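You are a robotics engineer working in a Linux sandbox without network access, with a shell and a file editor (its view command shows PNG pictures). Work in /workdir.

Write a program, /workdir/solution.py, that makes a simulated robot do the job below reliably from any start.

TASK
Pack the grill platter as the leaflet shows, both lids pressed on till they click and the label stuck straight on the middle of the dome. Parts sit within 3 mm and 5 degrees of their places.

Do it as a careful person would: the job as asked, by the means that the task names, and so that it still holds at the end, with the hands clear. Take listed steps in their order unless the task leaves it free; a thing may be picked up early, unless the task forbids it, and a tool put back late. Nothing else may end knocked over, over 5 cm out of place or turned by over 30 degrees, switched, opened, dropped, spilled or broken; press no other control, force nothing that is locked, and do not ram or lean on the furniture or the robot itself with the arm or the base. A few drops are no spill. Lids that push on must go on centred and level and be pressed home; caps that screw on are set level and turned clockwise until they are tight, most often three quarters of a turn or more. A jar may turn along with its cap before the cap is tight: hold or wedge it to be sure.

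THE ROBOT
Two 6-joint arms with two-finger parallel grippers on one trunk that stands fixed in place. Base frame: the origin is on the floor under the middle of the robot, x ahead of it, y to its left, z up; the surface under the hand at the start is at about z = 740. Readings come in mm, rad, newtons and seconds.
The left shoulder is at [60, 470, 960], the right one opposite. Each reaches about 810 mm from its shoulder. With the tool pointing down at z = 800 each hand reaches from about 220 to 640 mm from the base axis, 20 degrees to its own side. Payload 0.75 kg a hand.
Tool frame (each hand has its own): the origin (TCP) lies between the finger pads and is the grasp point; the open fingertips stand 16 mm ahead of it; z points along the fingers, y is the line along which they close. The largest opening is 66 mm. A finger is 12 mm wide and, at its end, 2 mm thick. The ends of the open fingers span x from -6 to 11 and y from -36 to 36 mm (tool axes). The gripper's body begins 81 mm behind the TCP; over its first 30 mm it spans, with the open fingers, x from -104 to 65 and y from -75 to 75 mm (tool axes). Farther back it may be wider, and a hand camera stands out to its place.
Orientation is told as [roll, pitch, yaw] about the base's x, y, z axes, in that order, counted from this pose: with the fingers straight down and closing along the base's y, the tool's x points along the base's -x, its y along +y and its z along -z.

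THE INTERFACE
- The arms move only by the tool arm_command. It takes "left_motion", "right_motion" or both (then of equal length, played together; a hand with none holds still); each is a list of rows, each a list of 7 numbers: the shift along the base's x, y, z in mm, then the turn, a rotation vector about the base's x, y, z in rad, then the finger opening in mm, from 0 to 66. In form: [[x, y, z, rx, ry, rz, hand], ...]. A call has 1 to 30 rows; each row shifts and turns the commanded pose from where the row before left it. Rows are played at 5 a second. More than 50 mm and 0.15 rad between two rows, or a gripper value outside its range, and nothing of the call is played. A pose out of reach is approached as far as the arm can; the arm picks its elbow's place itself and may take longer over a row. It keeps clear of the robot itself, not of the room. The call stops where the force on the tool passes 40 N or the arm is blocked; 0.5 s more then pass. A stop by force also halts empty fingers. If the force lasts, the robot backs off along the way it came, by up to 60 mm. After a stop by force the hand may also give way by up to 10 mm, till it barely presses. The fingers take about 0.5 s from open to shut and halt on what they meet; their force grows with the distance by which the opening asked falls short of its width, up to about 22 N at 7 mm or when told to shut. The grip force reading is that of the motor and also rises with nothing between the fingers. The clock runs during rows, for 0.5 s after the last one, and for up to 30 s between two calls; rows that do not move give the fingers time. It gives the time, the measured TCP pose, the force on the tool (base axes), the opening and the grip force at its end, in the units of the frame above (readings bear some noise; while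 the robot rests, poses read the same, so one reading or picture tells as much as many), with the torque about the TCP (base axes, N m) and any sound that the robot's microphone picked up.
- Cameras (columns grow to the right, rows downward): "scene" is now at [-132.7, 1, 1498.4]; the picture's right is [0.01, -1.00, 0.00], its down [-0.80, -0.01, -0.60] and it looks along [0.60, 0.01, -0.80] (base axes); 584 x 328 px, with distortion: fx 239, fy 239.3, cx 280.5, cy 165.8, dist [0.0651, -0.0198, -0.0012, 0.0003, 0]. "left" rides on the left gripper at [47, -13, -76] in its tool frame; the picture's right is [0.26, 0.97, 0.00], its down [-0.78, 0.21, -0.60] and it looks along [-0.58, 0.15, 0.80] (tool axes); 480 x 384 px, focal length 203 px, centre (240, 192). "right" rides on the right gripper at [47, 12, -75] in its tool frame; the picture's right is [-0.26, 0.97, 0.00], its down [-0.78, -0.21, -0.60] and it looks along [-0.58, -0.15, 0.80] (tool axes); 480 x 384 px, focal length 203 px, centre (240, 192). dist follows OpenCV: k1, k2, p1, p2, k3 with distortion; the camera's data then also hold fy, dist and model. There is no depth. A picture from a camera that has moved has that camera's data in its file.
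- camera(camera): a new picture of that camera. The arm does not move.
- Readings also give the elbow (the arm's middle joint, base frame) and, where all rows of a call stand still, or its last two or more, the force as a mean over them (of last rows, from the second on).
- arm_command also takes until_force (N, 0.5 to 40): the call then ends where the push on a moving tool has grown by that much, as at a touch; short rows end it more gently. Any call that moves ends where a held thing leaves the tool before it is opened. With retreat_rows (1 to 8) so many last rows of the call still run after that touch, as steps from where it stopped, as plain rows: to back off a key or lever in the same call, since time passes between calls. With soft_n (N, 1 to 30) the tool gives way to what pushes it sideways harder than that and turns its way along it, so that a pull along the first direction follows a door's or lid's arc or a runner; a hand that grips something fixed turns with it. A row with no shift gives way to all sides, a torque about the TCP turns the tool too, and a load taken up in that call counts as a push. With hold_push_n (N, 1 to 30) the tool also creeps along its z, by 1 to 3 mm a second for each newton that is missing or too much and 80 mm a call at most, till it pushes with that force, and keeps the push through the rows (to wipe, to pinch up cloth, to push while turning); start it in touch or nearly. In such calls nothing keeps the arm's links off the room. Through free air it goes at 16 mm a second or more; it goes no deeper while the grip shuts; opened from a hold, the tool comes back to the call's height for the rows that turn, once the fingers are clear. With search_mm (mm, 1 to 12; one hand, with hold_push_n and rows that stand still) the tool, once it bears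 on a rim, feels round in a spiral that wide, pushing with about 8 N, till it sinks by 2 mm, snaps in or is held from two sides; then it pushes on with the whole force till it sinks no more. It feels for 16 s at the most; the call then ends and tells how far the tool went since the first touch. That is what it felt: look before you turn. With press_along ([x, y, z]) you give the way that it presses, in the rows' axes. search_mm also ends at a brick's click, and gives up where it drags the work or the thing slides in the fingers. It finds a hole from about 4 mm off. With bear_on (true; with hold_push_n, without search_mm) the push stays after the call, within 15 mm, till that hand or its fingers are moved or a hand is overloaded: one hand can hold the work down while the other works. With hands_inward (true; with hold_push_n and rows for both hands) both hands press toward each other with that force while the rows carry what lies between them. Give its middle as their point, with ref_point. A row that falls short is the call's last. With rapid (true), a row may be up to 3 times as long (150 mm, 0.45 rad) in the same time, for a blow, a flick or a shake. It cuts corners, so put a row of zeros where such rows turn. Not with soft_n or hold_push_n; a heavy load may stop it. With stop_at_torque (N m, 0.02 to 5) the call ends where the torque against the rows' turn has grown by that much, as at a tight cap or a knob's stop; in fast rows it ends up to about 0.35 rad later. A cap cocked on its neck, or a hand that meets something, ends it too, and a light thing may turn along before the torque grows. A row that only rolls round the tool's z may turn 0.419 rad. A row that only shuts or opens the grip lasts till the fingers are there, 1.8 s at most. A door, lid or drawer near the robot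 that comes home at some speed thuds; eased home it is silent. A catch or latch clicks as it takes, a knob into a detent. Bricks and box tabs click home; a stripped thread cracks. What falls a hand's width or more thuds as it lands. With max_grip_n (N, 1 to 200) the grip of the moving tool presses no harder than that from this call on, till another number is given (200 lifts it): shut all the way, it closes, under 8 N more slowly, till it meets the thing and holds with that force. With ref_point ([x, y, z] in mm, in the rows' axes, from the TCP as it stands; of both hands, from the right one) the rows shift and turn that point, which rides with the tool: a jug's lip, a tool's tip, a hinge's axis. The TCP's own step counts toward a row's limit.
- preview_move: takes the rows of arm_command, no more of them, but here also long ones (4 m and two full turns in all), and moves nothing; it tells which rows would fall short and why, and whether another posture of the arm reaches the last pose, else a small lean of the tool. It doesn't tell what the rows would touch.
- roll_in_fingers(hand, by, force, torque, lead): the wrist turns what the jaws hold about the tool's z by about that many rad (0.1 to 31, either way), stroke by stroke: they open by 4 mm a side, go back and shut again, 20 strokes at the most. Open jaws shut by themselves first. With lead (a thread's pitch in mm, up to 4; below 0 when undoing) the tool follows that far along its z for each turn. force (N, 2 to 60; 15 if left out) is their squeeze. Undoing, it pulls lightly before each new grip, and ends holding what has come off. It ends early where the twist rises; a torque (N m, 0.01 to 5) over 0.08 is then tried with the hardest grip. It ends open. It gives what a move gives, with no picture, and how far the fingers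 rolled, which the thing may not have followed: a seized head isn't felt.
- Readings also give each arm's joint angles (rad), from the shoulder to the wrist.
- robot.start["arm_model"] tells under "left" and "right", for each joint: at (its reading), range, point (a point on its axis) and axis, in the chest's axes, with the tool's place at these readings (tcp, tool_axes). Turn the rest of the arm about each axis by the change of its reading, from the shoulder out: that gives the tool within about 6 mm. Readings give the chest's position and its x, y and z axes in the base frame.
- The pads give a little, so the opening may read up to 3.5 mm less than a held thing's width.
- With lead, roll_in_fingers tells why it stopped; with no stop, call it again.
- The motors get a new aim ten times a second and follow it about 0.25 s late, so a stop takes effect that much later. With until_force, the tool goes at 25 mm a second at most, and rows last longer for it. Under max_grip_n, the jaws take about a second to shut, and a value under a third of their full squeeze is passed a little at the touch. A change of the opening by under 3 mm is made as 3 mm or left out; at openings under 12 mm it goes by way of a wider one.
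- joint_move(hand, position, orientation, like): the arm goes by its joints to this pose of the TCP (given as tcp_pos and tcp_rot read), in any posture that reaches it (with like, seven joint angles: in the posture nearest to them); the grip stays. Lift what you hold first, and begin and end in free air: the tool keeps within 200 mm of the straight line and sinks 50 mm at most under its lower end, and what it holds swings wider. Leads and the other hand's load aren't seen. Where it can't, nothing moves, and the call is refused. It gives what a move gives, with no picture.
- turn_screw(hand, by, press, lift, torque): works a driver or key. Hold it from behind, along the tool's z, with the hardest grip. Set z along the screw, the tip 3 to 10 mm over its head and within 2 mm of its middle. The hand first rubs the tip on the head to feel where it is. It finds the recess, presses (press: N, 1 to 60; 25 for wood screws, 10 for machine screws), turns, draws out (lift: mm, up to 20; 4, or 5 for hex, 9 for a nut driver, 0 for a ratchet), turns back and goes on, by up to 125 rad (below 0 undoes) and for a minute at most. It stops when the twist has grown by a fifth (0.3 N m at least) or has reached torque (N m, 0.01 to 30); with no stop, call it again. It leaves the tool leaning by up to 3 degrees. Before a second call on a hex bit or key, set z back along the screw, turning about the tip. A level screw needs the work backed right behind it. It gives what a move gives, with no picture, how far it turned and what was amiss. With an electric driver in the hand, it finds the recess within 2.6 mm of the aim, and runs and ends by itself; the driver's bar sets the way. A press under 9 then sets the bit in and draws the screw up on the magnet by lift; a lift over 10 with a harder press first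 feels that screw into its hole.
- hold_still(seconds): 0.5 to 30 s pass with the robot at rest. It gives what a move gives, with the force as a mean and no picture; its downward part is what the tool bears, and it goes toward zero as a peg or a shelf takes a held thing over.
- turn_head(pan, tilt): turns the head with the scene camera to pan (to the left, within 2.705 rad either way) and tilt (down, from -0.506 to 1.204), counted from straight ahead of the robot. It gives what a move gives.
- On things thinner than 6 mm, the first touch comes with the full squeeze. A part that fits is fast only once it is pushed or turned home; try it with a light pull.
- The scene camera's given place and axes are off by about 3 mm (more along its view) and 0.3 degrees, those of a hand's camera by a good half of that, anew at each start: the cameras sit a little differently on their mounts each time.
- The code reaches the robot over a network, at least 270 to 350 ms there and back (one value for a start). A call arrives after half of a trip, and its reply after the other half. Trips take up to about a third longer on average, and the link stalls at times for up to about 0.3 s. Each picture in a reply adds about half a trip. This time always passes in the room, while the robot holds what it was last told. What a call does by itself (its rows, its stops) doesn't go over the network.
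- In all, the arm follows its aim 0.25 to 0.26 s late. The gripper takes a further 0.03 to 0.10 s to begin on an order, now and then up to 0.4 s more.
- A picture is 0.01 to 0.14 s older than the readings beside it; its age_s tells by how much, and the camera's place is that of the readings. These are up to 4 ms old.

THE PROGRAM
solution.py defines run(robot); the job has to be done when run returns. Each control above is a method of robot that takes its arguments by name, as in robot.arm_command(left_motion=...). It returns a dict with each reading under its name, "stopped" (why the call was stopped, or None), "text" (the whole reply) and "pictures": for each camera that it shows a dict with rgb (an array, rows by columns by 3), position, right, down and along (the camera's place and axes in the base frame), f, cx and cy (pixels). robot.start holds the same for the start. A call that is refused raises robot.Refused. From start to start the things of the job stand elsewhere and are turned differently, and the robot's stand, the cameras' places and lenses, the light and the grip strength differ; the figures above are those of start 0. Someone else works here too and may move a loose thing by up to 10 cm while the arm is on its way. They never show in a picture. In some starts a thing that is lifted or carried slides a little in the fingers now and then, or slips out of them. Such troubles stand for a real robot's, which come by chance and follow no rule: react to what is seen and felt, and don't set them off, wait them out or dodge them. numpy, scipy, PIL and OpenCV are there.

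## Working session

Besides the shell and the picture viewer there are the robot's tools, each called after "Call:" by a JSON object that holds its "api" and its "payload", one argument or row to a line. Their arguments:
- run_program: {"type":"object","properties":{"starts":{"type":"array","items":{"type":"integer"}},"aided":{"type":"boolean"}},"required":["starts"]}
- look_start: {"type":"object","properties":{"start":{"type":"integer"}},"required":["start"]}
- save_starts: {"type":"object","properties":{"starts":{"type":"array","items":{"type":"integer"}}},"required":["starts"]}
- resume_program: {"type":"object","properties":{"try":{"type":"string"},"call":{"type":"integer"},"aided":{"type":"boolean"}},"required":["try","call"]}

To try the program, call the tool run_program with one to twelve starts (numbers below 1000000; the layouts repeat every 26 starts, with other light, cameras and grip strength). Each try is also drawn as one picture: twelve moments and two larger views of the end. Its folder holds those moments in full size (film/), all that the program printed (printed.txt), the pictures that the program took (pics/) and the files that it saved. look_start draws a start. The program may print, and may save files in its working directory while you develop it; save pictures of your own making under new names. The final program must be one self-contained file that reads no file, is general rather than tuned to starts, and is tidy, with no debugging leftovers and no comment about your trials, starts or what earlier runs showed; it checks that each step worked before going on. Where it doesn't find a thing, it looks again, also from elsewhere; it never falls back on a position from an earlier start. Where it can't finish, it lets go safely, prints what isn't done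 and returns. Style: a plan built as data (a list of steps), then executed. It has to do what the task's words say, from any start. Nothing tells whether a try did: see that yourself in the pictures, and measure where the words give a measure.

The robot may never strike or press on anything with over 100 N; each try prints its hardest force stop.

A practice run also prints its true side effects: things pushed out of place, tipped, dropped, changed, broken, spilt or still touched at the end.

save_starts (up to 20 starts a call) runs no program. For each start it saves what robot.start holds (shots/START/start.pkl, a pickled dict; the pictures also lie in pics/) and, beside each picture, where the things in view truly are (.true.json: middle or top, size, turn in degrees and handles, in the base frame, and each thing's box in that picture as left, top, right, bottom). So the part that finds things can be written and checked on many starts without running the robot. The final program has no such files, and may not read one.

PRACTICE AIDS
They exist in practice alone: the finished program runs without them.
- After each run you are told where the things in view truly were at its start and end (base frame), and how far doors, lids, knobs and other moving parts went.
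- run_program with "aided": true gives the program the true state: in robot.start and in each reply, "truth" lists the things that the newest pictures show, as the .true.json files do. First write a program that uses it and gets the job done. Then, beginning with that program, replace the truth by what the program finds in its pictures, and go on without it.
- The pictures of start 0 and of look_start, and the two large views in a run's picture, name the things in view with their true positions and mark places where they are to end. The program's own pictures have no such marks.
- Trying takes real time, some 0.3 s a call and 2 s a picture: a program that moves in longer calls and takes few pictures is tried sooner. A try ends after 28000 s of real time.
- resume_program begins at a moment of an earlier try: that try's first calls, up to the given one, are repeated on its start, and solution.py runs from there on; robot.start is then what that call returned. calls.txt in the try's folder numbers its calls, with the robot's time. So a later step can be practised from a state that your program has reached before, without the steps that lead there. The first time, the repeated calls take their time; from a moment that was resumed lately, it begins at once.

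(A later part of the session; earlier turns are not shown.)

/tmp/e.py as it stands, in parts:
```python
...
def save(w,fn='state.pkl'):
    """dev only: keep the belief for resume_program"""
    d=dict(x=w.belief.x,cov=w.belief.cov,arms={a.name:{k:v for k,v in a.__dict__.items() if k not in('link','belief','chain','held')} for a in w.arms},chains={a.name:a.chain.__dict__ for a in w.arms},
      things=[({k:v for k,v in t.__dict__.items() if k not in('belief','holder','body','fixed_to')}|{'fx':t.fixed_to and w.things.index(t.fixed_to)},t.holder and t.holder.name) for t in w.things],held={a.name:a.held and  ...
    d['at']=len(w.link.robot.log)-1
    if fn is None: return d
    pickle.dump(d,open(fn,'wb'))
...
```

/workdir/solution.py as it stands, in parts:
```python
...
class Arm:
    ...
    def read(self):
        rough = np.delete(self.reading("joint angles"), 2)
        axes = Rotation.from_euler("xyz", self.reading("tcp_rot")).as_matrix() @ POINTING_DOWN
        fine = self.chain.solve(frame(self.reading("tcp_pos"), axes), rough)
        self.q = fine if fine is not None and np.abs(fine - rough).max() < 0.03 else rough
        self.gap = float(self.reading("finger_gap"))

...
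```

Call:
{"api": "run_program", "payload": {
  "starts": [260,262,263,265,266,268,269,271,272,274]
}}

```text
start 260: the program ran to its end; ended at 1258 s after 506 calls; force stops 0; side effects: none; picture: runs/061_start260/film.png
truly, at the start (base frame, mm): platter tray middle [523.0, 217.0, 753.0], turned -88.0 degrees; plain patty middle [299.0, -54.0, 757.0], turned -88.0 degrees; cheese-topped patty middle [389.0, -51.0, 758.0], turned -88.0 degrees; plain patty middle [302.0, -139.0, 757.0], turned -88.0 degrees; cheese-topped patty middle [392.0, -136.0, 758.0], turned -88.0 degrees; plain patty middle [305.0, -224.0, 757.0], turned -88.0 degrees; cheese-topped patty middle [394.0, -221.0, 758.0], turned -88.0 degrees; beef sausage middle [282.0, 247.0, 759.0], turned -94.0 degrees; beef sausage middle [273.0, 107.0, 759.0], turned -94.0 degrees; beef sausage middle [331.0, 244.0, 759.0], turned -94.0 degrees; beef sausage middle [323.0, 104.0, 759.0], turned -94.0 degrees; butter cup middle [517.0, -30.0, 756.0], turned -73.0 degrees; platter label middle [540.0, -171.0, 815.0], turned -73.0 degrees; cup lid middle [606.0, -3.0, 745.0], turned -76.0 degrees; clear dome lid middle [491.0, 563.0, 771.0], turned 1.0 degrees; sausage board middle [302.0, 176.0, 744.0], turned -94.0 degrees
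truly, at the end (base frame, mm): platter tray middle [522.0, 218.0, 753.0], turned -88.0 degrees; plain patty middle [589.0, 325.0, 753.0], turned -88.0 degrees; cheese-topped patty middle [518.0, 323.0, 754.0], turned -89.0 degrees; plain patty middle [449.0, 320.0, 753.0], turned 92.0 degrees; cheese-topped patty middle [595.0, 116.0, 754.0], turned -91.0 degrees; plain patty middle [525.0, 114.0, 753.0], turned 91.0 degrees; cheese-topped patty middle [455.0, 113.0, 754.0], turned 92.0 degrees; beef sausage middle [609.0, 221.0, 755.0], turned -88.0 degrees; beef sausage middle [572.0, 220.0, 755.0], turned -89.0 degrees; beef sausage middle [435.0, 216.0, 755.0], turned -88.0 degrees; beef sausage middle [472.0, 217.0, 755.0], turned -88.0 degrees; platter label middle [523.0, 219.0, 803.0], turned -88.0 degrees; cup lid middle [521.0, 218.0, 774.0], turned -92.0 degrees; clear dome lid middle [522.0, 218.0, 789.0], turned -88.0 degrees; sausage board middle [302.0, 176.0, 744.0], turned -94.0 degrees
Trying to put the butter cup in the middle: the butter cup isn't where it should be
The label is 1.0 mm and 0.2 degrees off its place.
The platter is packed.

start 262: the program ran to its end; ended at 1441 s after 556 calls; force stops 0; side effects: none; picture: runs/061_start262/film.png
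truly, at the start (base frame, mm): platter tray middle [504.0, 217.0, 753.0], turned -87.0 degrees; plain patty middle [316.0, -80.0, 757.0], turned -98.0 degrees; cheese-topped patty middle [405.0, -93.0, 758.0], turned -98.0 degrees; plain patty middle [304.0, -164.0, 757.0], turned -98.0 degrees; cheese-topped patty middle [393.0, -178.0, 758.0], turned -98.0 degrees; plain patty middle [291.0, -248.0, 757.0], turned -98.0 degrees; cheese-topped patty middle [380.0, -262.0, 758.0], turned -98.0 degrees; beef sausage middle [271.0, 304.0, 759.0], turned -87.0 degrees; beef sausage middle [277.0, 164.0, 759.0], turned -87.0 degrees; beef sausage middle [321.0, 306.0, 759.0], turned -87.0 degrees; beef sausage middle [327.0, 166.0, 759.0], turned -87.0 degrees; butter cup middle [517.0, -72.0, 756.0], turned -85.0 degrees; platter label middle [550.0, -200.0, 815.0], turned -102.0 degrees; cup lid middle [588.0, 1.0, 745.0], turned -96.0 degrees; clear dome lid middle [453.0, 578.0, 771.0], turned -2.0 degrees; sausage board middle [299.0, 235.0, 744.0], turned -87.0 degrees
truly, at the end (base frame, mm): platter tray middle [502.0, 219.0, 753.0], turned -87.0 degrees; plain patty middle [567.0, 326.0, 753.0], turned -87.0 degrees; cheese-topped patty middle [497.0, 324.0, 754.0], turned -88.0 degrees; plain patty middle [427.0, 319.0, 753.0], turned 93.0 degrees; cheese-topped patty middle [578.0, 119.0, 754.0], turned 94.0 degrees; plain patty middle [506.0, 115.0, 753.0], turned 93.0 degrees; cheese-topped patty middle [438.0, 111.0, 754.0], turned -176.0 degrees; beef sausage middle [588.0, 223.0, 755.0], turned -87.0 degrees; beef sausage middle [552.0, 222.0, 755.0], turned -87.0 degrees; beef sausage middle [415.0, 214.0, 755.0], turned -87.0 degrees; beef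 sausage middle [451.0, 216.0, 755.0], turned -87.0 degrees; platter label middle [500.0, 218.0, 803.0], turned -87.0 degrees; cup lid middle [503.0, 218.0, 774.0], turned -101.0 degrees; clear dome lid middle [502.0, 219.0, 789.0], turned -87.0 degrees; sausage board middle [299.0, 235.0, 744.0], turned -87.0 degrees; patty board middle [348.0, -171.0, 744.0], turned -98.0 degrees
Trying to close the dome: the dome isn't where it should be
The label is 1.8 mm and 0.0 degrees off its place.
The platter is packed.

start 263: the program ran to its end; ended at 1327 s after 515 calls; force stops 0; side effects: none; picture: runs/061_start263/film.png
truly, at the start (base frame, mm): platter tray middle [541.0, 189.0, 753.0], turned -92.0 degrees; plain patty middle [339.0, -59.0, 757.0], turned -86.0 degrees; cheese-topped patty middle [429.0, -52.0, 758.0], turned -86.0 degrees; plain patty middle [345.0, -143.0, 757.0], turned -86.0 degrees; cheese-topped patty middle [435.0, -137.0, 758.0], turned -86.0 degrees; plain patty middle [351.0, -228.0, 757.0], turned -86.0 degrees; cheese-topped patty middle [441.0, -222.0, 758.0], turned -86.0 degrees; beef sausage middle [322.0, 308.0, 759.0], turned -94.0 degrees; beef sausage middle [312.0, 168.0, 759.0], turned -94.0 degrees; beef sausage middle [372.0, 304.0, 759.0], turned -94.0 degrees; beef sausage middle [362.0, 165.0, 759.0], turned -94.0 degrees; butter cup middle [540.0, -30.0, 756.0], turned -94.0 degrees; platter label middle [607.0, -144.0, 815.0], turned -103.0 degrees; cup lid middle [614.0, -35.0, 745.0], turned -90.0 degrees; clear dome lid middle [470.0, 532.0, 771.0], turned -1.0 degrees; sausage board middle [342.0, 236.0, 744.0], turned -94.0 degrees
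truly, at the end (base frame, mm): platter tray middle [541.0, 189.0, 753.0], turned -92.0 degrees; plain patty middle [616.0, 290.0, 753.0], turned -91.0 degrees; cheese-topped patty middle [545.0, 293.0, 754.0], turned -94.0 degrees; plain patty middle [475.0, 295.0, 753.0], turned 87.0 degrees; cheese-topped patty middle [608.0, 82.0, 754.0], turned -92.0 degrees; plain patty middle [538.0, 84.0, 753.0], turned -22.0 degrees; cheese-topped patty middle [466.0, 87.0, 754.0], turned -1.0 degrees; beef sausage middle [627.0, 185.0, 755.0], turned -92.0 degrees; beef sausage middle [591.0, 187.0, 755.0], turned -93.0 degrees; beef sausage middle [457.0, 192.0, 755.0], turned -92.0 degrees; beef sausage middle [491.0, 191.0, 755.0], turned -92.0 degrees; platter label middle [542.0, 189.0, 803.0], turned -91.0 degrees; cup lid middle [541.0, 189.0, 774.0], turned -102.0 degrees; clear dome lid middle [541.0, 189.0, 789.0], turned -92.0 degrees; sausage board middle [342.0, 236.0, 744.0], turned -94.0 degrees
Trying to pack a plain patty: the right arm was stopped: stopped in row 20 (right hand): the held thing left the tool; the commanded pose is now the measured one
Trying to close the butter cup: the left arm was stopped: stopped in row 12 (left hand): the held thing left the tool; the commanded pose is now the measured one
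The label is 0.5 mm and 1.0 degrees off its place.
The platter is packed.

start 265: the program ran to its end; ended at 1252 s after 504 calls; force stops 0; side effects: none; picture: runs/061_start265/film.png
truly, at the start (base frame, mm): platter tray middle [521.0, 183.0, 753.0], turned -88.0 degrees; plain patty middle [288.0, -64.0, 757.0], turned -85.0 degrees; cheese-topped patty middle [378.0, -57.0, 758.0], turned -85.0 degrees; plain patty middle [295.0, -149.0, 757.0], turned -85.0 degrees; cheese-topped patty middle [385.0, -142.0, 758.0], turned -85.0 degrees; plain patty middle [302.0, -234.0, 757.0], turned -85.0 degrees; cheese-topped patty middle [392.0, -226.0, 758.0], turned -85.0 degrees; beef sausage middle [279.0, 278.0, 759.0], turned -91.0 degrees; beef sausage middle [277.0, 138.0, 759.0], turned -91.0 degrees; beef sausage middle [329.0, 277.0, 759.0], turned -91.0 degrees; beef sausage middle [327.0, 137.0, 759.0], turned -91.0 degrees; butter cup middle [505.0, -42.0, 756.0], turned -99.0 degrees; platter label middle [667.0, -144.0, 815.0], turned -86.0 degrees; cup lid middle [600.0, -32.0, 745.0], turned -105.0 degrees; clear dome lid middle [439.0, 558.0, 771.0], turned -2.0 degrees; patty board middle [340.0, -145.0, 744.0], turned -85.0 degrees
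truly, at the end (base frame, mm): platter tray middle [509.0, 187.0, 753.0], turned -89.0 degrees; plain patty middle [579.0, 292.0, 753.0], turned -89.0 degrees; cheese-topped patty middle [508.0, 291.0, 754.0], turned -89.0 degrees; plain patty middle [438.0, 290.0, 753.0], turned 90.0 degrees; cheese-topped patty middle [581.0, 85.0, 754.0], turned -89.0 degrees; plain patty middle [511.0, 84.0, 753.0], turned 92.0 degrees; cheese-topped patty middle [441.0, 82.0, 754.0], turned 1.0 degrees; beef sausage middle [596.0, 187.0, 755.0], turned -89.0 degrees; beef sausage middle [560.0, 187.0, 755.0], turned -89.0 degrees; beef sausage middle [424.0, 185.0, 755.0], turned -89.0 degrees; beef sausage middle [459.0, 186.0, 755.0], turned -89.0 degrees; platter label middle [509.0, 187.0, 803.0], turned -89.0 degrees; cup lid middle [510.0, 186.0, 774.0], turned -116.0 degrees; clear dome lid middle [509.0, 187.0, 789.0], turned -89.0 degrees; sausage board middle [303.0, 207.0, 744.0], turned -91.0 degrees
The label is 0.8 mm and 0.2 degrees off its place.
The platter is packed.

start 266: the program ran to its end; ended at 1232 s after 491 calls; force stops 0; side effects: none; picture: runs/061_start266/film.png
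truly, at the start (base frame, mm): platter tray middle [497.0, 217.0, 753.0], turned -87.0 degrees; plain patty middle [314.0, -52.0, 757.0], turned -87.0 degrees; cheese-topped patty middle [404.0, -47.0, 758.0], turned -87.0 degrees; plain patty middle [319.0, -137.0, 757.0], turned -87.0 degrees; cheese-topped patty middle [409.0, -131.0, 758.0], turned -87.0 degrees; plain patty middle [324.0, -221.0, 757.0], turned -87.0 degrees; cheese-topped patty middle [414.0, -216.0, 758.0], turned -87.0 degrees; beef sausage middle [273.0, 263.0, 759.0], turned -88.0 degrees; beef sausage middle [277.0, 123.0, 759.0], turned -88.0 degrees; beef sausage middle [323.0, 265.0, 759.0], turned -88.0 degrees; beef sausage middle [327.0, 125.0, 759.0], turned -88.0 degrees; butter cup middle [521.0, 1.0, 756.0], turned -82.0 degrees; platter label middle [529.0, -236.0, 815.0], turned -55.0 degrees; cup lid middle [633.0, -60.0, 745.0], turned -121.0 degrees; clear dome lid middle [435.0, 571.0, 771.0], turned -5.0 degrees; patty board middle [364.0, -134.0, 744.0], turned -87.0 degrees
truly, at the end (base frame, mm): platter tray middle [495.0, 217.0, 753.0], turned -86.0 degrees; plain patty middle [559.0, 325.0, 753.0], turned 92.0 degrees; cheese-topped patty middle [489.0, 321.0, 754.0], turned -86.0 degrees; plain patty middle [419.0, 316.0, 753.0], turned 92.0 degrees; cheese-topped patty middle [571.0, 117.0, 754.0], turned -87.0 degrees; plain patty middle [502.0, 113.0, 753.0], turned 90.0 degrees; cheese-topped patty middle [433.0, 108.0, 754.0], turned 6.0 degrees; beef sausage middle [581.0, 222.0, 755.0], turned -87.0 degrees; beef sausage middle [546.0, 220.0, 755.0], turned -87.0 degrees; beef sausage middle [410.0, 212.0, 755.0], turned -86.0 degrees; beef sausage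 middle [445.0, 214.0, 755.0], turned -86.0 degrees; platter label middle [496.0, 217.0, 803.0], turned -87.0 degrees; cup lid middle [495.0, 217.0, 774.0], turned -146.0 degrees; clear dome lid middle [495.0, 217.0, 789.0], turned -86.0 degrees; sausage board middle [300.0, 194.0, 744.0], turned -88.0 degrees
Trying to put the butter cup in the middle: the butter cup didn't come between the fingers
The label is 0.5 mm and 0.2 degrees off its place.
The platter is packed.

start 268: the program ran to its end; ended at 1286 s after 499 calls; force stops 0; side effects: none; picture: runs/061_start268/film.png
truly, at the start (base frame, mm): platter tray middle [501.0, 214.0, 753.0], turned -93.0 degrees; plain patty middle [313.0, -72.0, 757.0], turned -92.0 degrees; cheese-topped patty middle [403.0, -75.0, 758.0], turned -92.0 degrees; plain patty middle [311.0, -157.0, 757.0], turned -92.0 degrees; cheese-topped patty middle [401.0, -160.0, 758.0], turned -92.0 degrees; plain patty middle [309.0, -242.0, 757.0], turned -92.0 degrees; cheese-topped patty middle [399.0, -245.0, 758.0], turned -92.0 degrees; beef sausage middle [267.0, 262.0, 759.0], turned -86.0 degrees; beef sausage middle [276.0, 123.0, 759.0], turned -86.0 degrees; beef sausage middle [317.0, 266.0, 759.0], turned -86.0 degrees; beef sausage middle [326.0, 126.0, 759.0], turned -86.0 degrees; butter cup middle [499.0, -29.0, 756.0], turned -85.0 degrees; platter label middle [516.0, -151.0, 815.0], turned -99.0 degrees; cup lid middle [614.0, -35.0, 745.0], turned -98.0 degrees; clear dome lid middle [532.0, 527.0, 771.0], turned -2.0 degrees; patty board middle [356.0, -158.0, 744.0], turned -92.0 degrees
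truly, at the end (base frame, mm): platter tray middle [501.0, 214.0, 753.0], turned -93.0 degrees; plain patty middle [577.0, 314.0, 753.0], turned -94.0 degrees; cheese-topped patty middle [507.0, 319.0, 754.0], turned -93.0 degrees; plain patty middle [438.0, 321.0, 753.0], turned 86.0 degrees; cheese-topped patty middle [565.0, 106.0, 754.0], turned 88.0 degrees; plain patty middle [496.0, 110.0, 753.0], turned 85.0 degrees; cheese-topped patty middle [425.0, 112.0, 754.0], turned -2.0 degrees; beef sausage middle [587.0, 209.0, 755.0], turned -93.0 degrees; beef sausage middle [551.0, 212.0, 755.0], turned -94.0 degrees; beef sausage middle [415.0, 218.0, 755.0], turned -93.0 degrees; beef sausage middle [450.0, 216.0, 755.0], turned -93.0 degrees; platter label middle [501.0, 214.0, 803.0], turned -93.0 degrees; cup lid middle [501.0, 215.0, 774.0], turned -110.0 degrees; clear dome lid middle [501.0, 214.0, 789.0], turned -93.0 degrees; sausage board middle [297.0, 194.0, 744.0], turned -86.0 degrees
The label is 0.1 mm and 0.4 degrees off its place.
The platter is packed.

start 269: the program ran to its end; ended at 1315 s after 518 calls; force stops 0; side effects: none; picture: runs/061_start269/film.png
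truly, at the start (base frame, mm): platter tray middle [512.0, 193.0, 753.0], turned -90.0 degrees; plain patty middle [316.0, -55.0, 757.0], turned -97.0 degrees; cheese-topped patty middle [405.0, -66.0, 758.0], turned -97.0 degrees; plain patty middle [305.0, -139.0, 757.0], turned -97.0 degrees; cheese-topped patty middle [394.0, -150.0, 758.0], turned -97.0 degrees; plain patty middle [295.0, -224.0, 757.0], turned -97.0 degrees; cheese-topped patty middle [384.0, -235.0, 758.0], turned -97.0 degrees; beef sausage middle [283.0, 245.0, 759.0], turned -92.0 degrees; beef sausage middle [278.0, 105.0, 759.0], turned -92.0 degrees; beef sausage middle [333.0, 243.0, 759.0], turned -92.0 degrees; beef sausage middle [328.0, 103.0, 759.0], turned -92.0 degrees; butter cup middle [506.0, -49.0, 756.0], turned -83.0 degrees; platter label middle [516.0, -212.0, 815.0], turned -64.0 degrees; cup lid middle [626.0, -21.0, 745.0], turned -78.0 degrees; clear dome lid middle [438.0, 551.0, 771.0], turned -18.0 degrees; sausage board middle [306.0, 174.0, 744.0], turned -92.0 degrees
truly, at the end (base frame, mm): platter tray middle [512.0, 193.0, 753.0], turned -90.0 degrees; plain patty middle [583.0, 297.0, 753.0], turned -91.0 degrees; cheese-topped patty middle [511.0, 298.0, 754.0], turned -91.0 degrees; plain patty middle [442.0, 297.0, 753.0], turned 88.0 degrees; cheese-topped patty middle [581.0, 90.0, 754.0], turned -90.0 degrees; plain patty middle [511.0, 89.0, 753.0], turned 91.0 degrees; cheese-topped patty middle [441.0, 90.0, 754.0], turned 89.0 degrees; beef sausage middle [599.0, 192.0, 755.0], turned -90.0 degrees; beef sausage middle [562.0, 193.0, 755.0], turned -90.0 degrees; beef sausage middle [425.0, 194.0, 755.0], turned -90.0 degrees; beef sausage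 middle [461.0, 194.0, 755.0], turned -90.0 degrees; platter label middle [510.0, 194.0, 803.0], turned -90.0 degrees; cup lid middle [511.0, 194.0, 774.0], turned -93.0 degrees; clear dome lid middle [512.0, 193.0, 789.0], turned -90.0 degrees; sausage board middle [306.0, 174.0, 744.0], turned -92.0 degrees
The label is 1.4 mm and 0.2 degrees off its place.
The platter is packed.

start 271: the program ran to its end; ended at 1401 s after 557 calls; force stops 0; side effects: none; picture: runs/061_start271/film.png
truly, at the start (base frame, mm): platter tray middle [519.0, 38.0, 753.0], turned -90.0 degrees; plain patty middle [341.0, -219.0, 757.0], turned -88.0 degrees; cheese-topped patty middle [431.0, -216.0, 758.0], turned -88.0 degrees; plain patty middle [344.0, -304.0, 757.0], turned -88.0 degrees; cheese-topped patty middle [434.0, -301.0, 758.0], turned -88.0 degrees; plain patty middle [348.0, -389.0, 757.0], turned -88.0 degrees; cheese-topped patty middle [437.0, -385.0, 758.0], turned -88.0 degrees; beef sausage middle [307.0, 152.0, 759.0], turned -91.0 degrees; beef sausage middle [306.0, 12.0, 759.0], turned -91.0 degrees; beef sausage middle [357.0, 151.0, 759.0], turned -91.0 degrees; beef sausage middle [356.0, 11.0, 759.0], turned -91.0 degrees; butter cup middle [549.0, -192.0, 756.0], turned -86.0 degrees; platter label middle [542.0, -336.0, 815.0], turned -83.0 degrees; cup lid middle [644.0, -207.0, 745.0], turned -102.0 degrees; clear dome lid middle [503.0, 411.0, 771.0], turned 0.0 degrees; patty board middle [389.0, -302.0, 744.0], turned -88.0 degrees
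truly, at the end (base frame, mm): platter tray middle [521.0, 41.0, 753.0], turned -90.0 degrees; plain patty middle [590.0, 146.0, 753.0], turned -90.0 degrees; cheese-topped patty middle [520.0, 146.0, 754.0], turned -89.0 degrees; plain patty middle [451.0, 145.0, 753.0], turned 89.0 degrees; cheese-topped patty middle [591.0, -63.0, 754.0], turned -91.0 degrees; plain patty middle [520.0, -64.0, 753.0], turned -90.0 degrees; cheese-topped patty middle [450.0, -65.0, 754.0], turned 90.0 degrees; beef sausage middle [607.0, 41.0, 755.0], turned 90.0 degrees; beef sausage middle [572.0, 41.0, 755.0], turned -89.0 degrees; beef sausage middle [434.0, 41.0, 755.0], turned -90.0 degrees; beef sausage middle [469.0, 42.0, 755.0], turned -90.0 degrees; butter cup middle [521.0, 41.0, 760.0], turned -26.0 degrees; platter label middle [520.0, 40.0, 803.0], turned -89.0 degrees; cup lid middle [521.0, 41.0, 774.0], turned -42.0 degrees; clear dome lid middle [521.0, 41.0, 789.0], turned 90.0 degrees; patty board middle [389.0, -302.0, 744.0], turned -88.0 degrees
Trying to pack a cheese patty: the cheese patty isn't where it should be
The label is 1.1 mm and 0.4 degrees off its place.
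The platter is packed.

start 272: the program ran to its end; ended at 1256 s after 518 calls; force stops 0; side effects: none; picture: runs/061_start272/film.png
truly, at the start (base frame, mm): platter tray middle [516.0, 217.0, 753.0], turned -91.0 degrees; plain patty middle [321.0, -40.0, 757.0], turned -97.0 degrees; cheese-topped patty middle [410.0, -50.0, 758.0], turned -97.0 degrees; plain patty middle [311.0, -125.0, 757.0], turned -97.0 degrees; cheese-topped patty middle [400.0, -135.0, 758.0], turned -97.0 degrees; plain patty middle [301.0, -209.0, 757.0], turned -97.0 degrees; cheese-topped patty middle [391.0, -219.0, 758.0], turned -97.0 degrees; beef sausage middle [284.0, 277.0, 759.0], turned -93.0 degrees; beef sausage middle [276.0, 137.0, 759.0], turned -93.0 degrees; beef sausage middle [334.0, 274.0, 759.0], turned -93.0 degrees; beef sausage middle [326.0, 134.0, 759.0], turned -93.0 degrees; butter cup middle [516.0, 7.0, 756.0], turned -81.0 degrees; platter label middle [559.0, -180.0, 815.0], turned -66.0 degrees; cup lid middle [599.0, -4.0, 745.0], turned -82.0 degrees; clear dome lid middle [445.0, 572.0, 771.0], turned -16.0 degrees; patty board middle [356.0, -130.0, 744.0], turned -97.0 degrees
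truly, at the end (base frame, mm): platter tray middle [514.0, 217.0, 753.0], turned -91.0 degrees; plain patty middle [585.0, 321.0, 753.0], turned -91.0 degrees; cheese-topped patty middle [516.0, 322.0, 754.0], turned -91.0 degrees; plain patty middle [446.0, 321.0, 753.0], turned 89.0 degrees; cheese-topped patty middle [582.0, 112.0, 754.0], turned -91.0 degrees; plain patty middle [511.0, 113.0, 753.0], turned -91.0 degrees; cheese-topped patty middle [442.0, 115.0, 754.0], turned 89.0 degrees; beef sausage middle [599.0, 215.0, 755.0], turned -91.0 degrees; beef sausage middle [564.0, 216.0, 755.0], turned -91.0 degrees; beef sausage middle [427.0, 219.0, 755.0], turned -91.0 degrees; beef sausage middle [463.0, 219.0, 755.0], turned -91.0 degrees; platter label middle [514.0, 216.0, 803.0], turned -91.0 degrees; cup lid middle [512.0, 217.0, 774.0], turned -95.0 degrees; clear dome lid middle [514.0, 217.0, 789.0], turned -91.0 degrees; sausage board middle [305.0, 205.0, 744.0], turned -93.0 degrees
Trying to pack a cheese patty: the cheese patty isn't where it should be
The label is 1.0 mm and 0.3 degrees off its place.
The platter is packed.

start 274: the program ran to its end; ended at 1333 s after 540 calls; force stops 0; side effects: none; picture: runs/061_start274/film.png
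truly, at the start (base frame, mm): platter tray middle [518.0, 58.0, 753.0], turned -91.0 degrees; plain patty middle [342.0, -212.0, 757.0], turned -81.0 degrees; cheese-topped patty middle [431.0, -197.0, 758.0], turned -81.0 degrees; plain patty middle [356.0, -296.0, 757.0], turned -81.0 degrees; cheese-topped patty middle [445.0, -281.0, 758.0], turned -81.0 degrees; plain patty middle [370.0, -380.0, 757.0], turned -81.0 degrees; cheese-topped patty middle [458.0, -365.0, 758.0], turned -81.0 degrees; beef sausage middle [305.0, 149.0, 759.0], turned -89.0 degrees; beef sausage middle [308.0, 9.0, 759.0], turned -89.0 degrees; beef sausage middle [355.0, 150.0, 759.0], turned -89.0 degrees; beef sausage middle [358.0, 10.0, 759.0], turned -89.0 degrees; butter cup middle [564.0, -166.0, 756.0], turned -88.0 degrees; platter label middle [665.0, -336.0, 815.0], turned -62.0 degrees; cup lid middle [684.0, -162.0, 745.0], turned -119.0 degrees; clear dome lid middle [509.0, 385.0, 771.0], turned 1.0 degrees; sausage board middle [332.0, 79.0, 744.0], turned -89.0 degrees
truly, at the end (base frame, mm): platter tray middle [518.0, 57.0, 753.0], turned -91.0 degrees; plain patty middle [589.0, 160.0, 753.0], turned -94.0 degrees; cheese-topped patty middle [518.0, 161.0, 754.0], turned -91.0 degrees; plain patty middle [449.0, 163.0, 753.0], turned -92.0 degrees; cheese-topped patty middle [586.0, -49.0, 754.0], turned -91.0 degrees; plain patty middle [516.0, -47.0, 753.0], turned -92.0 degrees; cheese-topped patty middle [446.0, -47.0, 754.0], turned 88.0 degrees; beef sausage middle [603.0, 55.0, 755.0], turned 89.0 degrees; beef sausage middle [569.0, 55.0, 755.0], turned -91.0 degrees; beef sausage middle [431.0, 58.0, 755.0], turned -91.0 degrees; beef sausage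 middle [468.0, 58.0, 755.0], turned -91.0 degrees; butter cup middle [517.0, 58.0, 760.0], turned -108.0 degrees; platter label middle [520.0, 57.0, 803.0], turned -91.0 degrees; cup lid middle [517.0, 58.0, 774.0], turned -103.0 degrees; clear dome lid middle [518.0, 57.0, 789.0], turned 89.0 degrees; patty board middle [400.0, -289.0, 744.0], turned -81.0 degrees
Trying to pack a plain patty: the plain patty isn't where it should be
The label is 2.5 mm and 0.6 degrees off its place.
The platter is packed.
```

```bash
cd /workdir && python3 - <<'E'
s=open('dev/s58.py').read()
a=s.index('D={'); b=s.index('PL=[')
D='''D={260:"522 218 -88|589 325 -88|518 323 -89|449 320 92|595 116 -91|525 114 91|455 113 92|609 221 -88|572 220 -89|435 216 -88|472 217 -88|523 219 -88|521 218 0|522 218 -88",
262:"502 219 -87|567 326 -87|497 324 -88|427 319 93|578 119 94|506 115 93|438 111 -176|588 223 -87|552 222 -87|415 214 -87|451 216 -87|500 218 -87|503 218 0|502 219 -87",
263:"541 189 -92|616 290 -91|545 293 -94|475 295 87|608 82 -92|538 84 -22|466 87 -1|627 185 -92|591 187 -93|457 192 -92|491 191 -92|542 189 -91|541 189 0|541 189 -92",
265:"509 187 -89|579 292 -89|508 291 -89|438 290 90|581 85 -89|511 84 92|441 82 1|596 187 -89|560 187 -89|424 185 -89|459 186 -89|509 187 -89|510 186 0|509 187 -89",
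266:"495 217 -86|559 325 92|489 321 -86|419 316 92|571 117 -87|502 113 90|433 108 6|581 222 -87|546 220 -87|410 212 -86|445 214 -86|496 217 -87|495 217 0|495 217 -86",
268:"501 214 -93|577 314 -94|507 319 -93|438 321 86|565 106 88|496 110 85|425 112 -2|587 209 -93|551 212 -94|415 218 -93|450 216 -93|501 214 -93|501 215 0|501 214 -93",
269:"512 193 -90|583 297 -91|511 298 -91|442 297 88|581 90 -90|511 89 91|441 90 89|599 192 -90|562 193 -90|425 194 -90|461 194 -90|510 194 -90|511 194 0|512 193 -90",
271:"521 41 -90|590 146 -90|520 146 -89|451 145 89|591 -63 -91|520 -64 -90|450 -65 90|607 41 90|572 41 -89|434 41 -90|469 42 -90|520 40 -89|521 41 0|521 41 90",
272:"514 217 -91|585 321 -91|516 322 -91|446 321 89|582 112 -91|511 113 -91|442 115 89|599 215 -91|564 216 -91|427 219 -91|463 219 -91|514 216 -91|512 217 0|514 217 -91",
274:"518 57 -91|589 160 -94|518 161 -91|449 163 -92|586 -49 -91|516 -47 -92|446 -47 88|603 55 89|569 55 -91|431 58 -91|468 58 -91|520 57 -91|517 58 0|518 57 89"}
'''
open('dev/s61.py','w').write(s[:a]+D+s[b:])
E
python3 dev/s61.py; cmp solution.py runs/061_start260/solution.py && cmp solution.py dev/final_v4.py && echo "solution.py is the tried one"; ls runs/061_start260/film; python3 - <<'E'
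from PIL import Image
import glob
print(Image.open(sorted(glob.glob('/workdir/runs/061_start260/film/*'))[5]).size, Image.open('/workdir/runs/061_start260/film.png').size)
E
```

```text
260 pl 0.9/0 0.8/0 0.6/-1 | ch 1.1/-1 0.8/-3 1.5/0 | sa 0.6/0 0.7/-1 1.2/0 1.0/0 | label 1.4/0 lid 1.0/0 dome 0.0/0
262 pl 0.7/0 0.4/0 1.4/0 | ch 1.2/-1 0.7/1 0.7/1 | sa 0.7/0 0.7/0 0.8/0 0.5/0 | label 2.2/0 lid 1.4/0 dome 0.0/0
263 pl 1.5/1 0.5/-1 1.2/-20 | ch 0.4/-2 0.9/0 1.5/1 | sa 1.1/0 0.7/-1 2.4/0 0.7/0 | label 1.0/1 lid 0.0/0 dome 0.0/0
265 pl 1.8/0 0.8/-1 1.0/1 | ch 0.8/0 0.8/0 0.3/0 | sa 1.6/0 0.9/0 1.6/0 0.7/0 | label 0.0/0 lid 1.4/0 dome 0.0/0
266 pl 1.6/-2 1.1/-2 0.4/-4 | ch 1.3/0 1.6/-1 0.7/2 | sa 1.1/-1 0.7/-1 1.7/0 0.8/0 | label 1.0/-1 lid 0.0/0 dome 0.0/0
268 pl 0.7/-1 1.6/-1 0.5/-2 | ch 1.3/0 0.7/1 1.9/1 | sa 0.6/0 0.9/-1 0.7/0 0.8/0 | label 0.0/0 lid 1.0/0 dome 0.0/0
269 pl 1.0/-1 0.0/-2 1.0/1 | ch 1.4/-1 1.4/0 1.4/-1 | sa 1.1/0 0.7/0 1.1/0 1.0/0 | label 2.2/0 lid 1.4/0 dome 0.0/0
271 pl 1.4/0 0.0/-1 1.4/0 | ch 1.4/1 0.0/-1 2.2/0 | sa 0.5/0 0.3/1 0.5/0 1.6/0 | label 1.4/1 lid 0.0/0 dome 0.0/0
272 pl 1.5/0 1.2/0 1.2/0 | ch 1.0/0 0.3/0 0.8/0 | sa 1.6/0 0.7/0 0.7/0 1.2/0 | label 1.0/0 lid 2.0/0 dome 0.0/0
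274 pl 0.8/-3 1.1/-1 0.2/-1 | ch 1.8/0 0.8/0 1.3/-1 | sa 1.6/0 1.2/0 0.7/0 0.7/0 | label 2.0/0 lid 1.4/0 dome 0.0/0
solution.py is the tried one
00_0s.png
01_42s.png
02_94s.png
03_137s.png
04_204s.png
05_302s.png
06_471s.png
07_621s.png
08_812s.png
09_949s.png
10_1113s.png
11_1258s.png
(640, 400) (1280, 1000)
```

View /workdir/runs/061_start263/film.png

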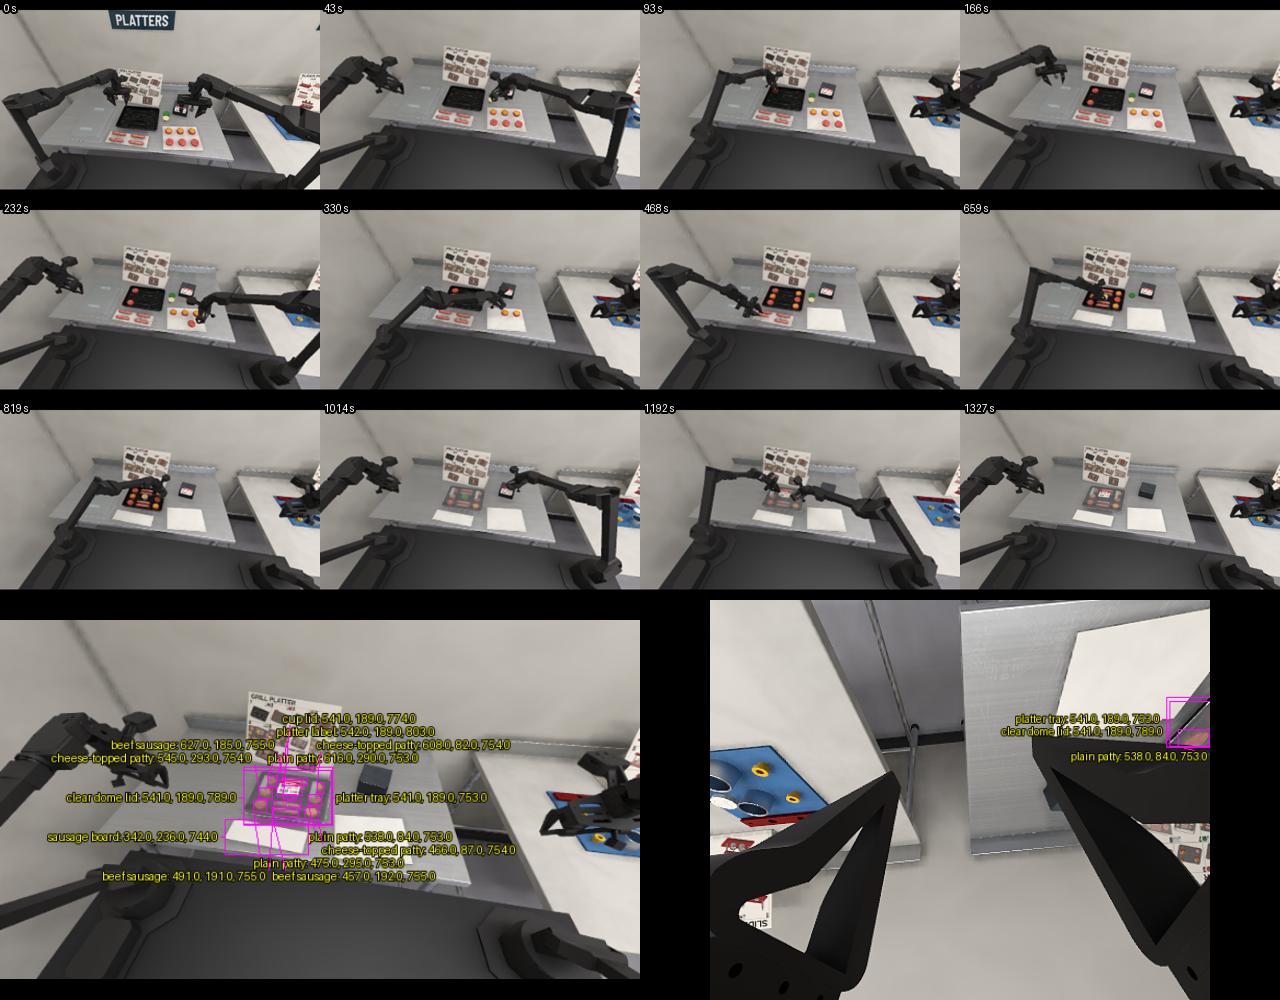

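```bash
cd /workdir && python3 - <<'E'
from PIL import Image,ImageDraw
import glob
st=[260,262,265,266,268,269,271,272,274]
W,H=270,190
S=Image.new('RGB',(7*W,9*H))
for r,s in enumerate(st):
    fs=sorted(glob.glob(f'runs/061_start{s}/film/*.png'))
    for c,k in enumerate((4,5,6,7,8,9,11)):
        im=Image.open(fs[k]).convert('RGB').crop((180,110,450,300))
        ImageDraw.Draw(im).text((2,2),f"{s} {fs[k].split('_')[-1][:-4]}",fill=(0,0,255))
        S.paste(im,(c*W,r*H))
S.save('/tmp/order.png')
E
```

```text
(no output)
```

View /tmp/order.png

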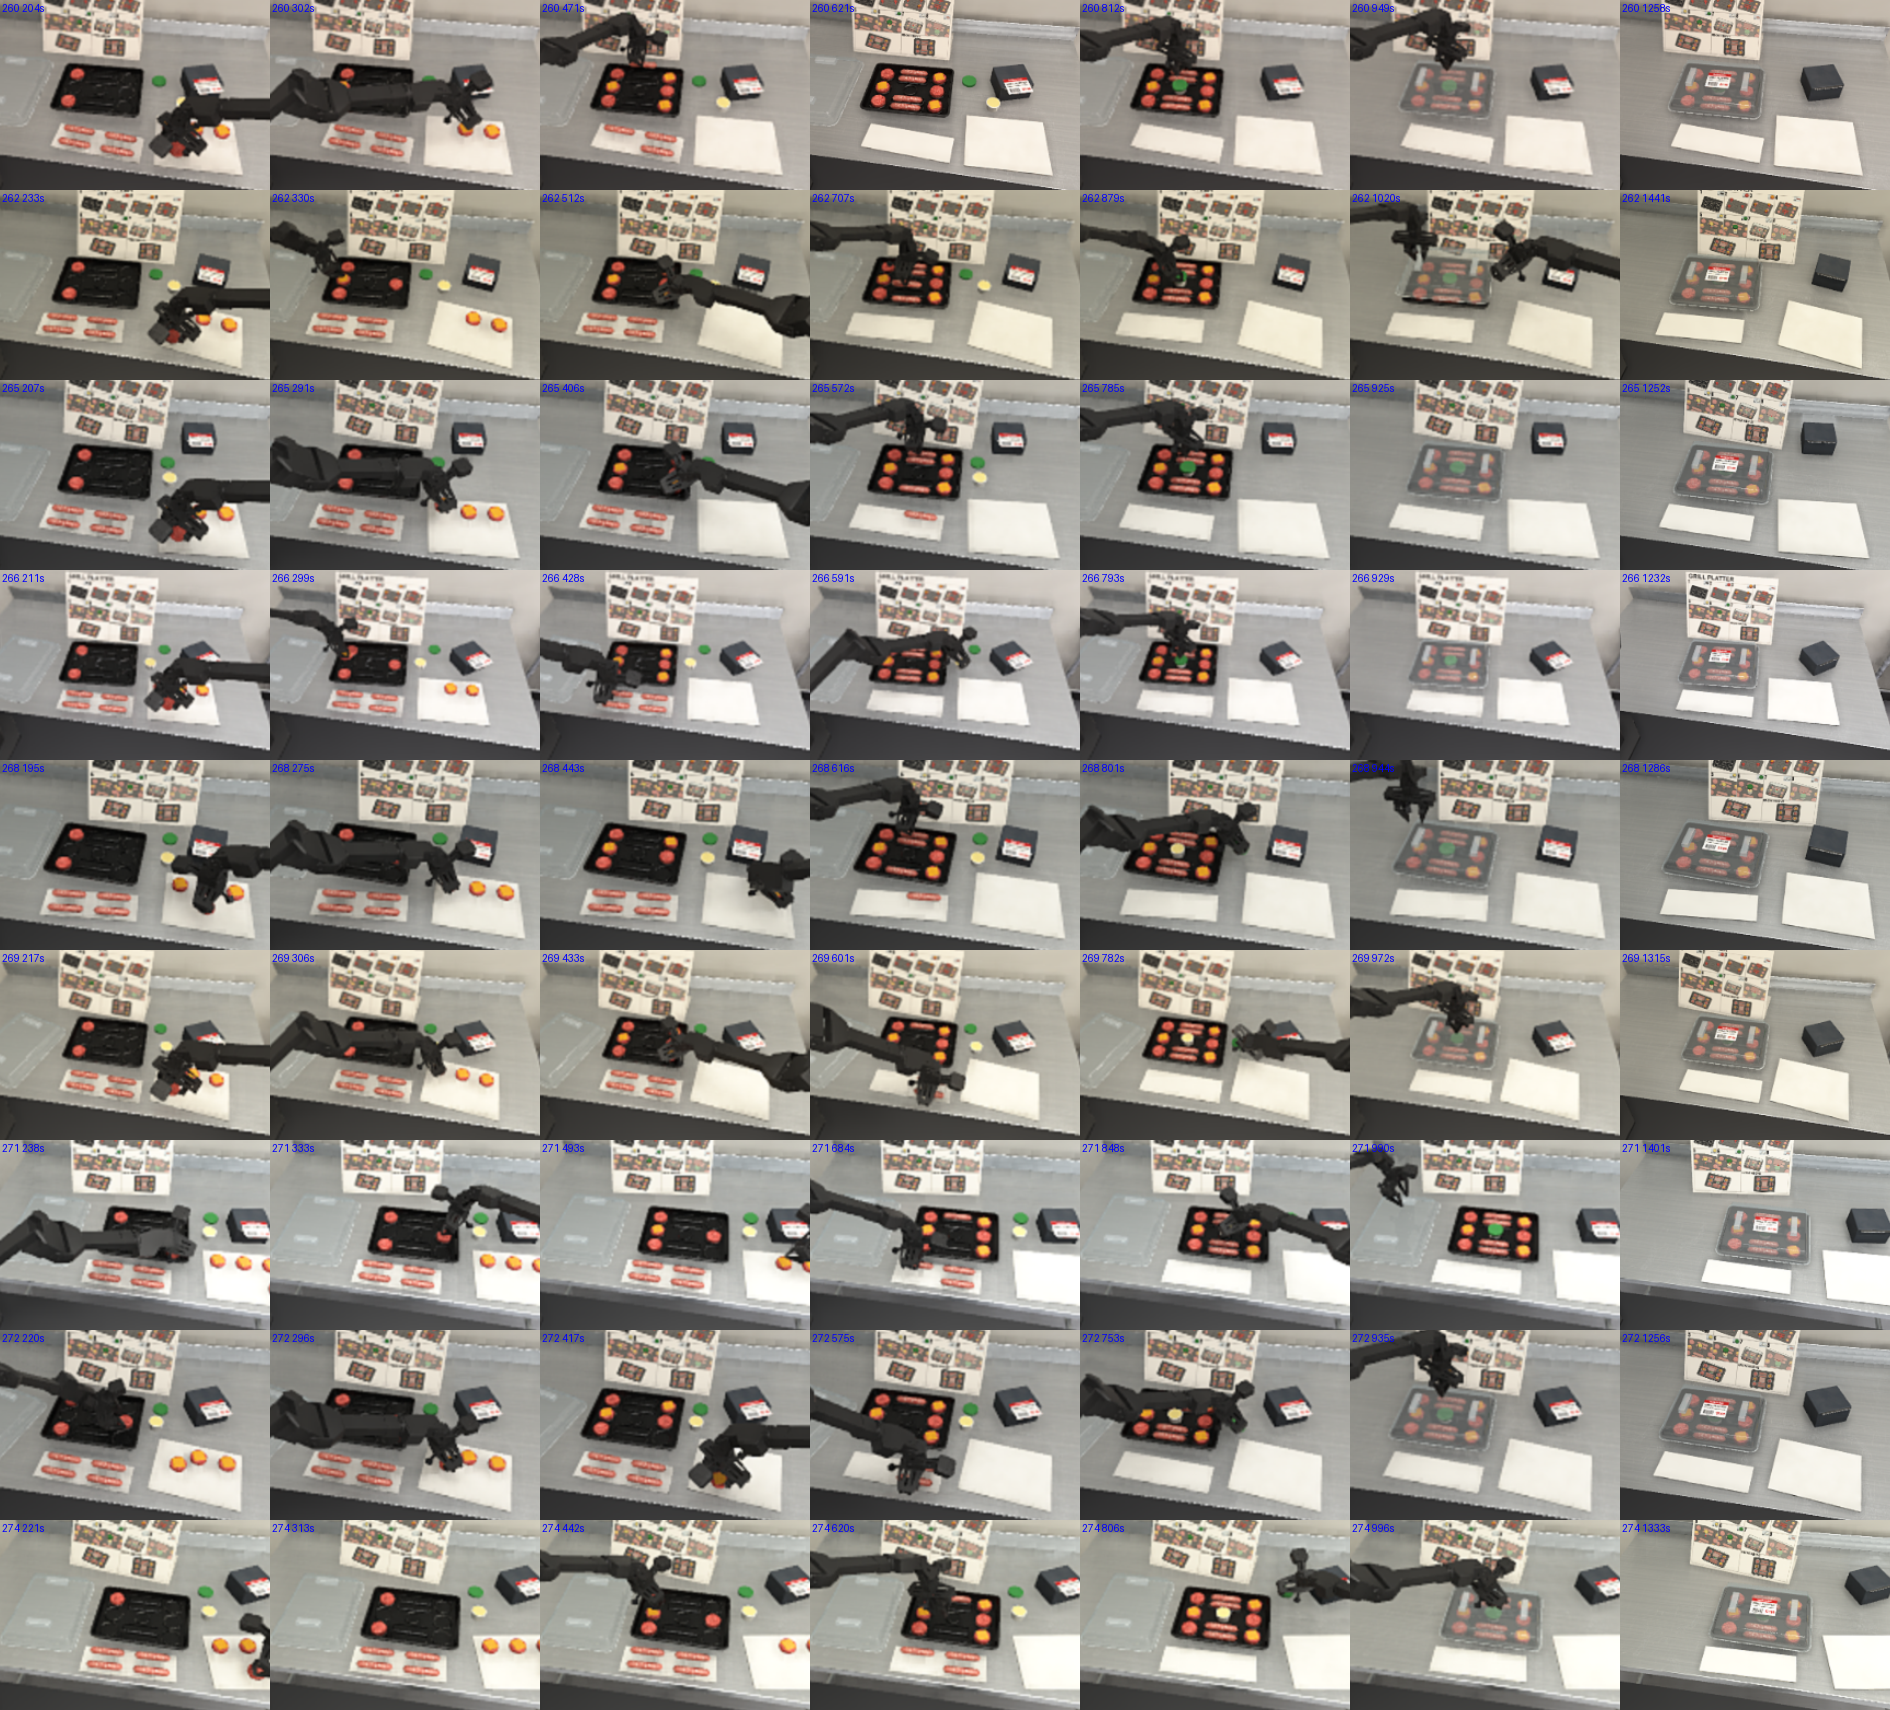

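```bash
cd /workdir && cmp solution.py runs/061_start274/solution.py && echo identical; wc -l solution.py; grep -n "^import\|^from" solution.py; grep -n -i "truth\|pickle\|open(\|debug\|trial\|todo\|start [0-9]\|earlier run" solution.py; grep -n "print(" solution.py; python3 -m pyflakes solution.py 2>/dev/null | head
```

```text
identical
2347 solution.py
7:import copy
8:import itertools
9:import math
11:import cv2
12:import numpy as np
13:from scipy.spatial.transform import Rotation
2214:    print(f"The label is {norm(seen[:2, 3]):.1f} mm and {abs(math.degrees(yaw_of(seen))):.1f} degrees off its place.")
2324:            print(f"Trying to {name}: {trouble}")
2346:        print(f"The hands couldn't be taken away: {trouble}")
2347:    print("Not done: " + "; ".join(step[0] for step in left_to_do) if left_to_do else "The platter is packed.")
```

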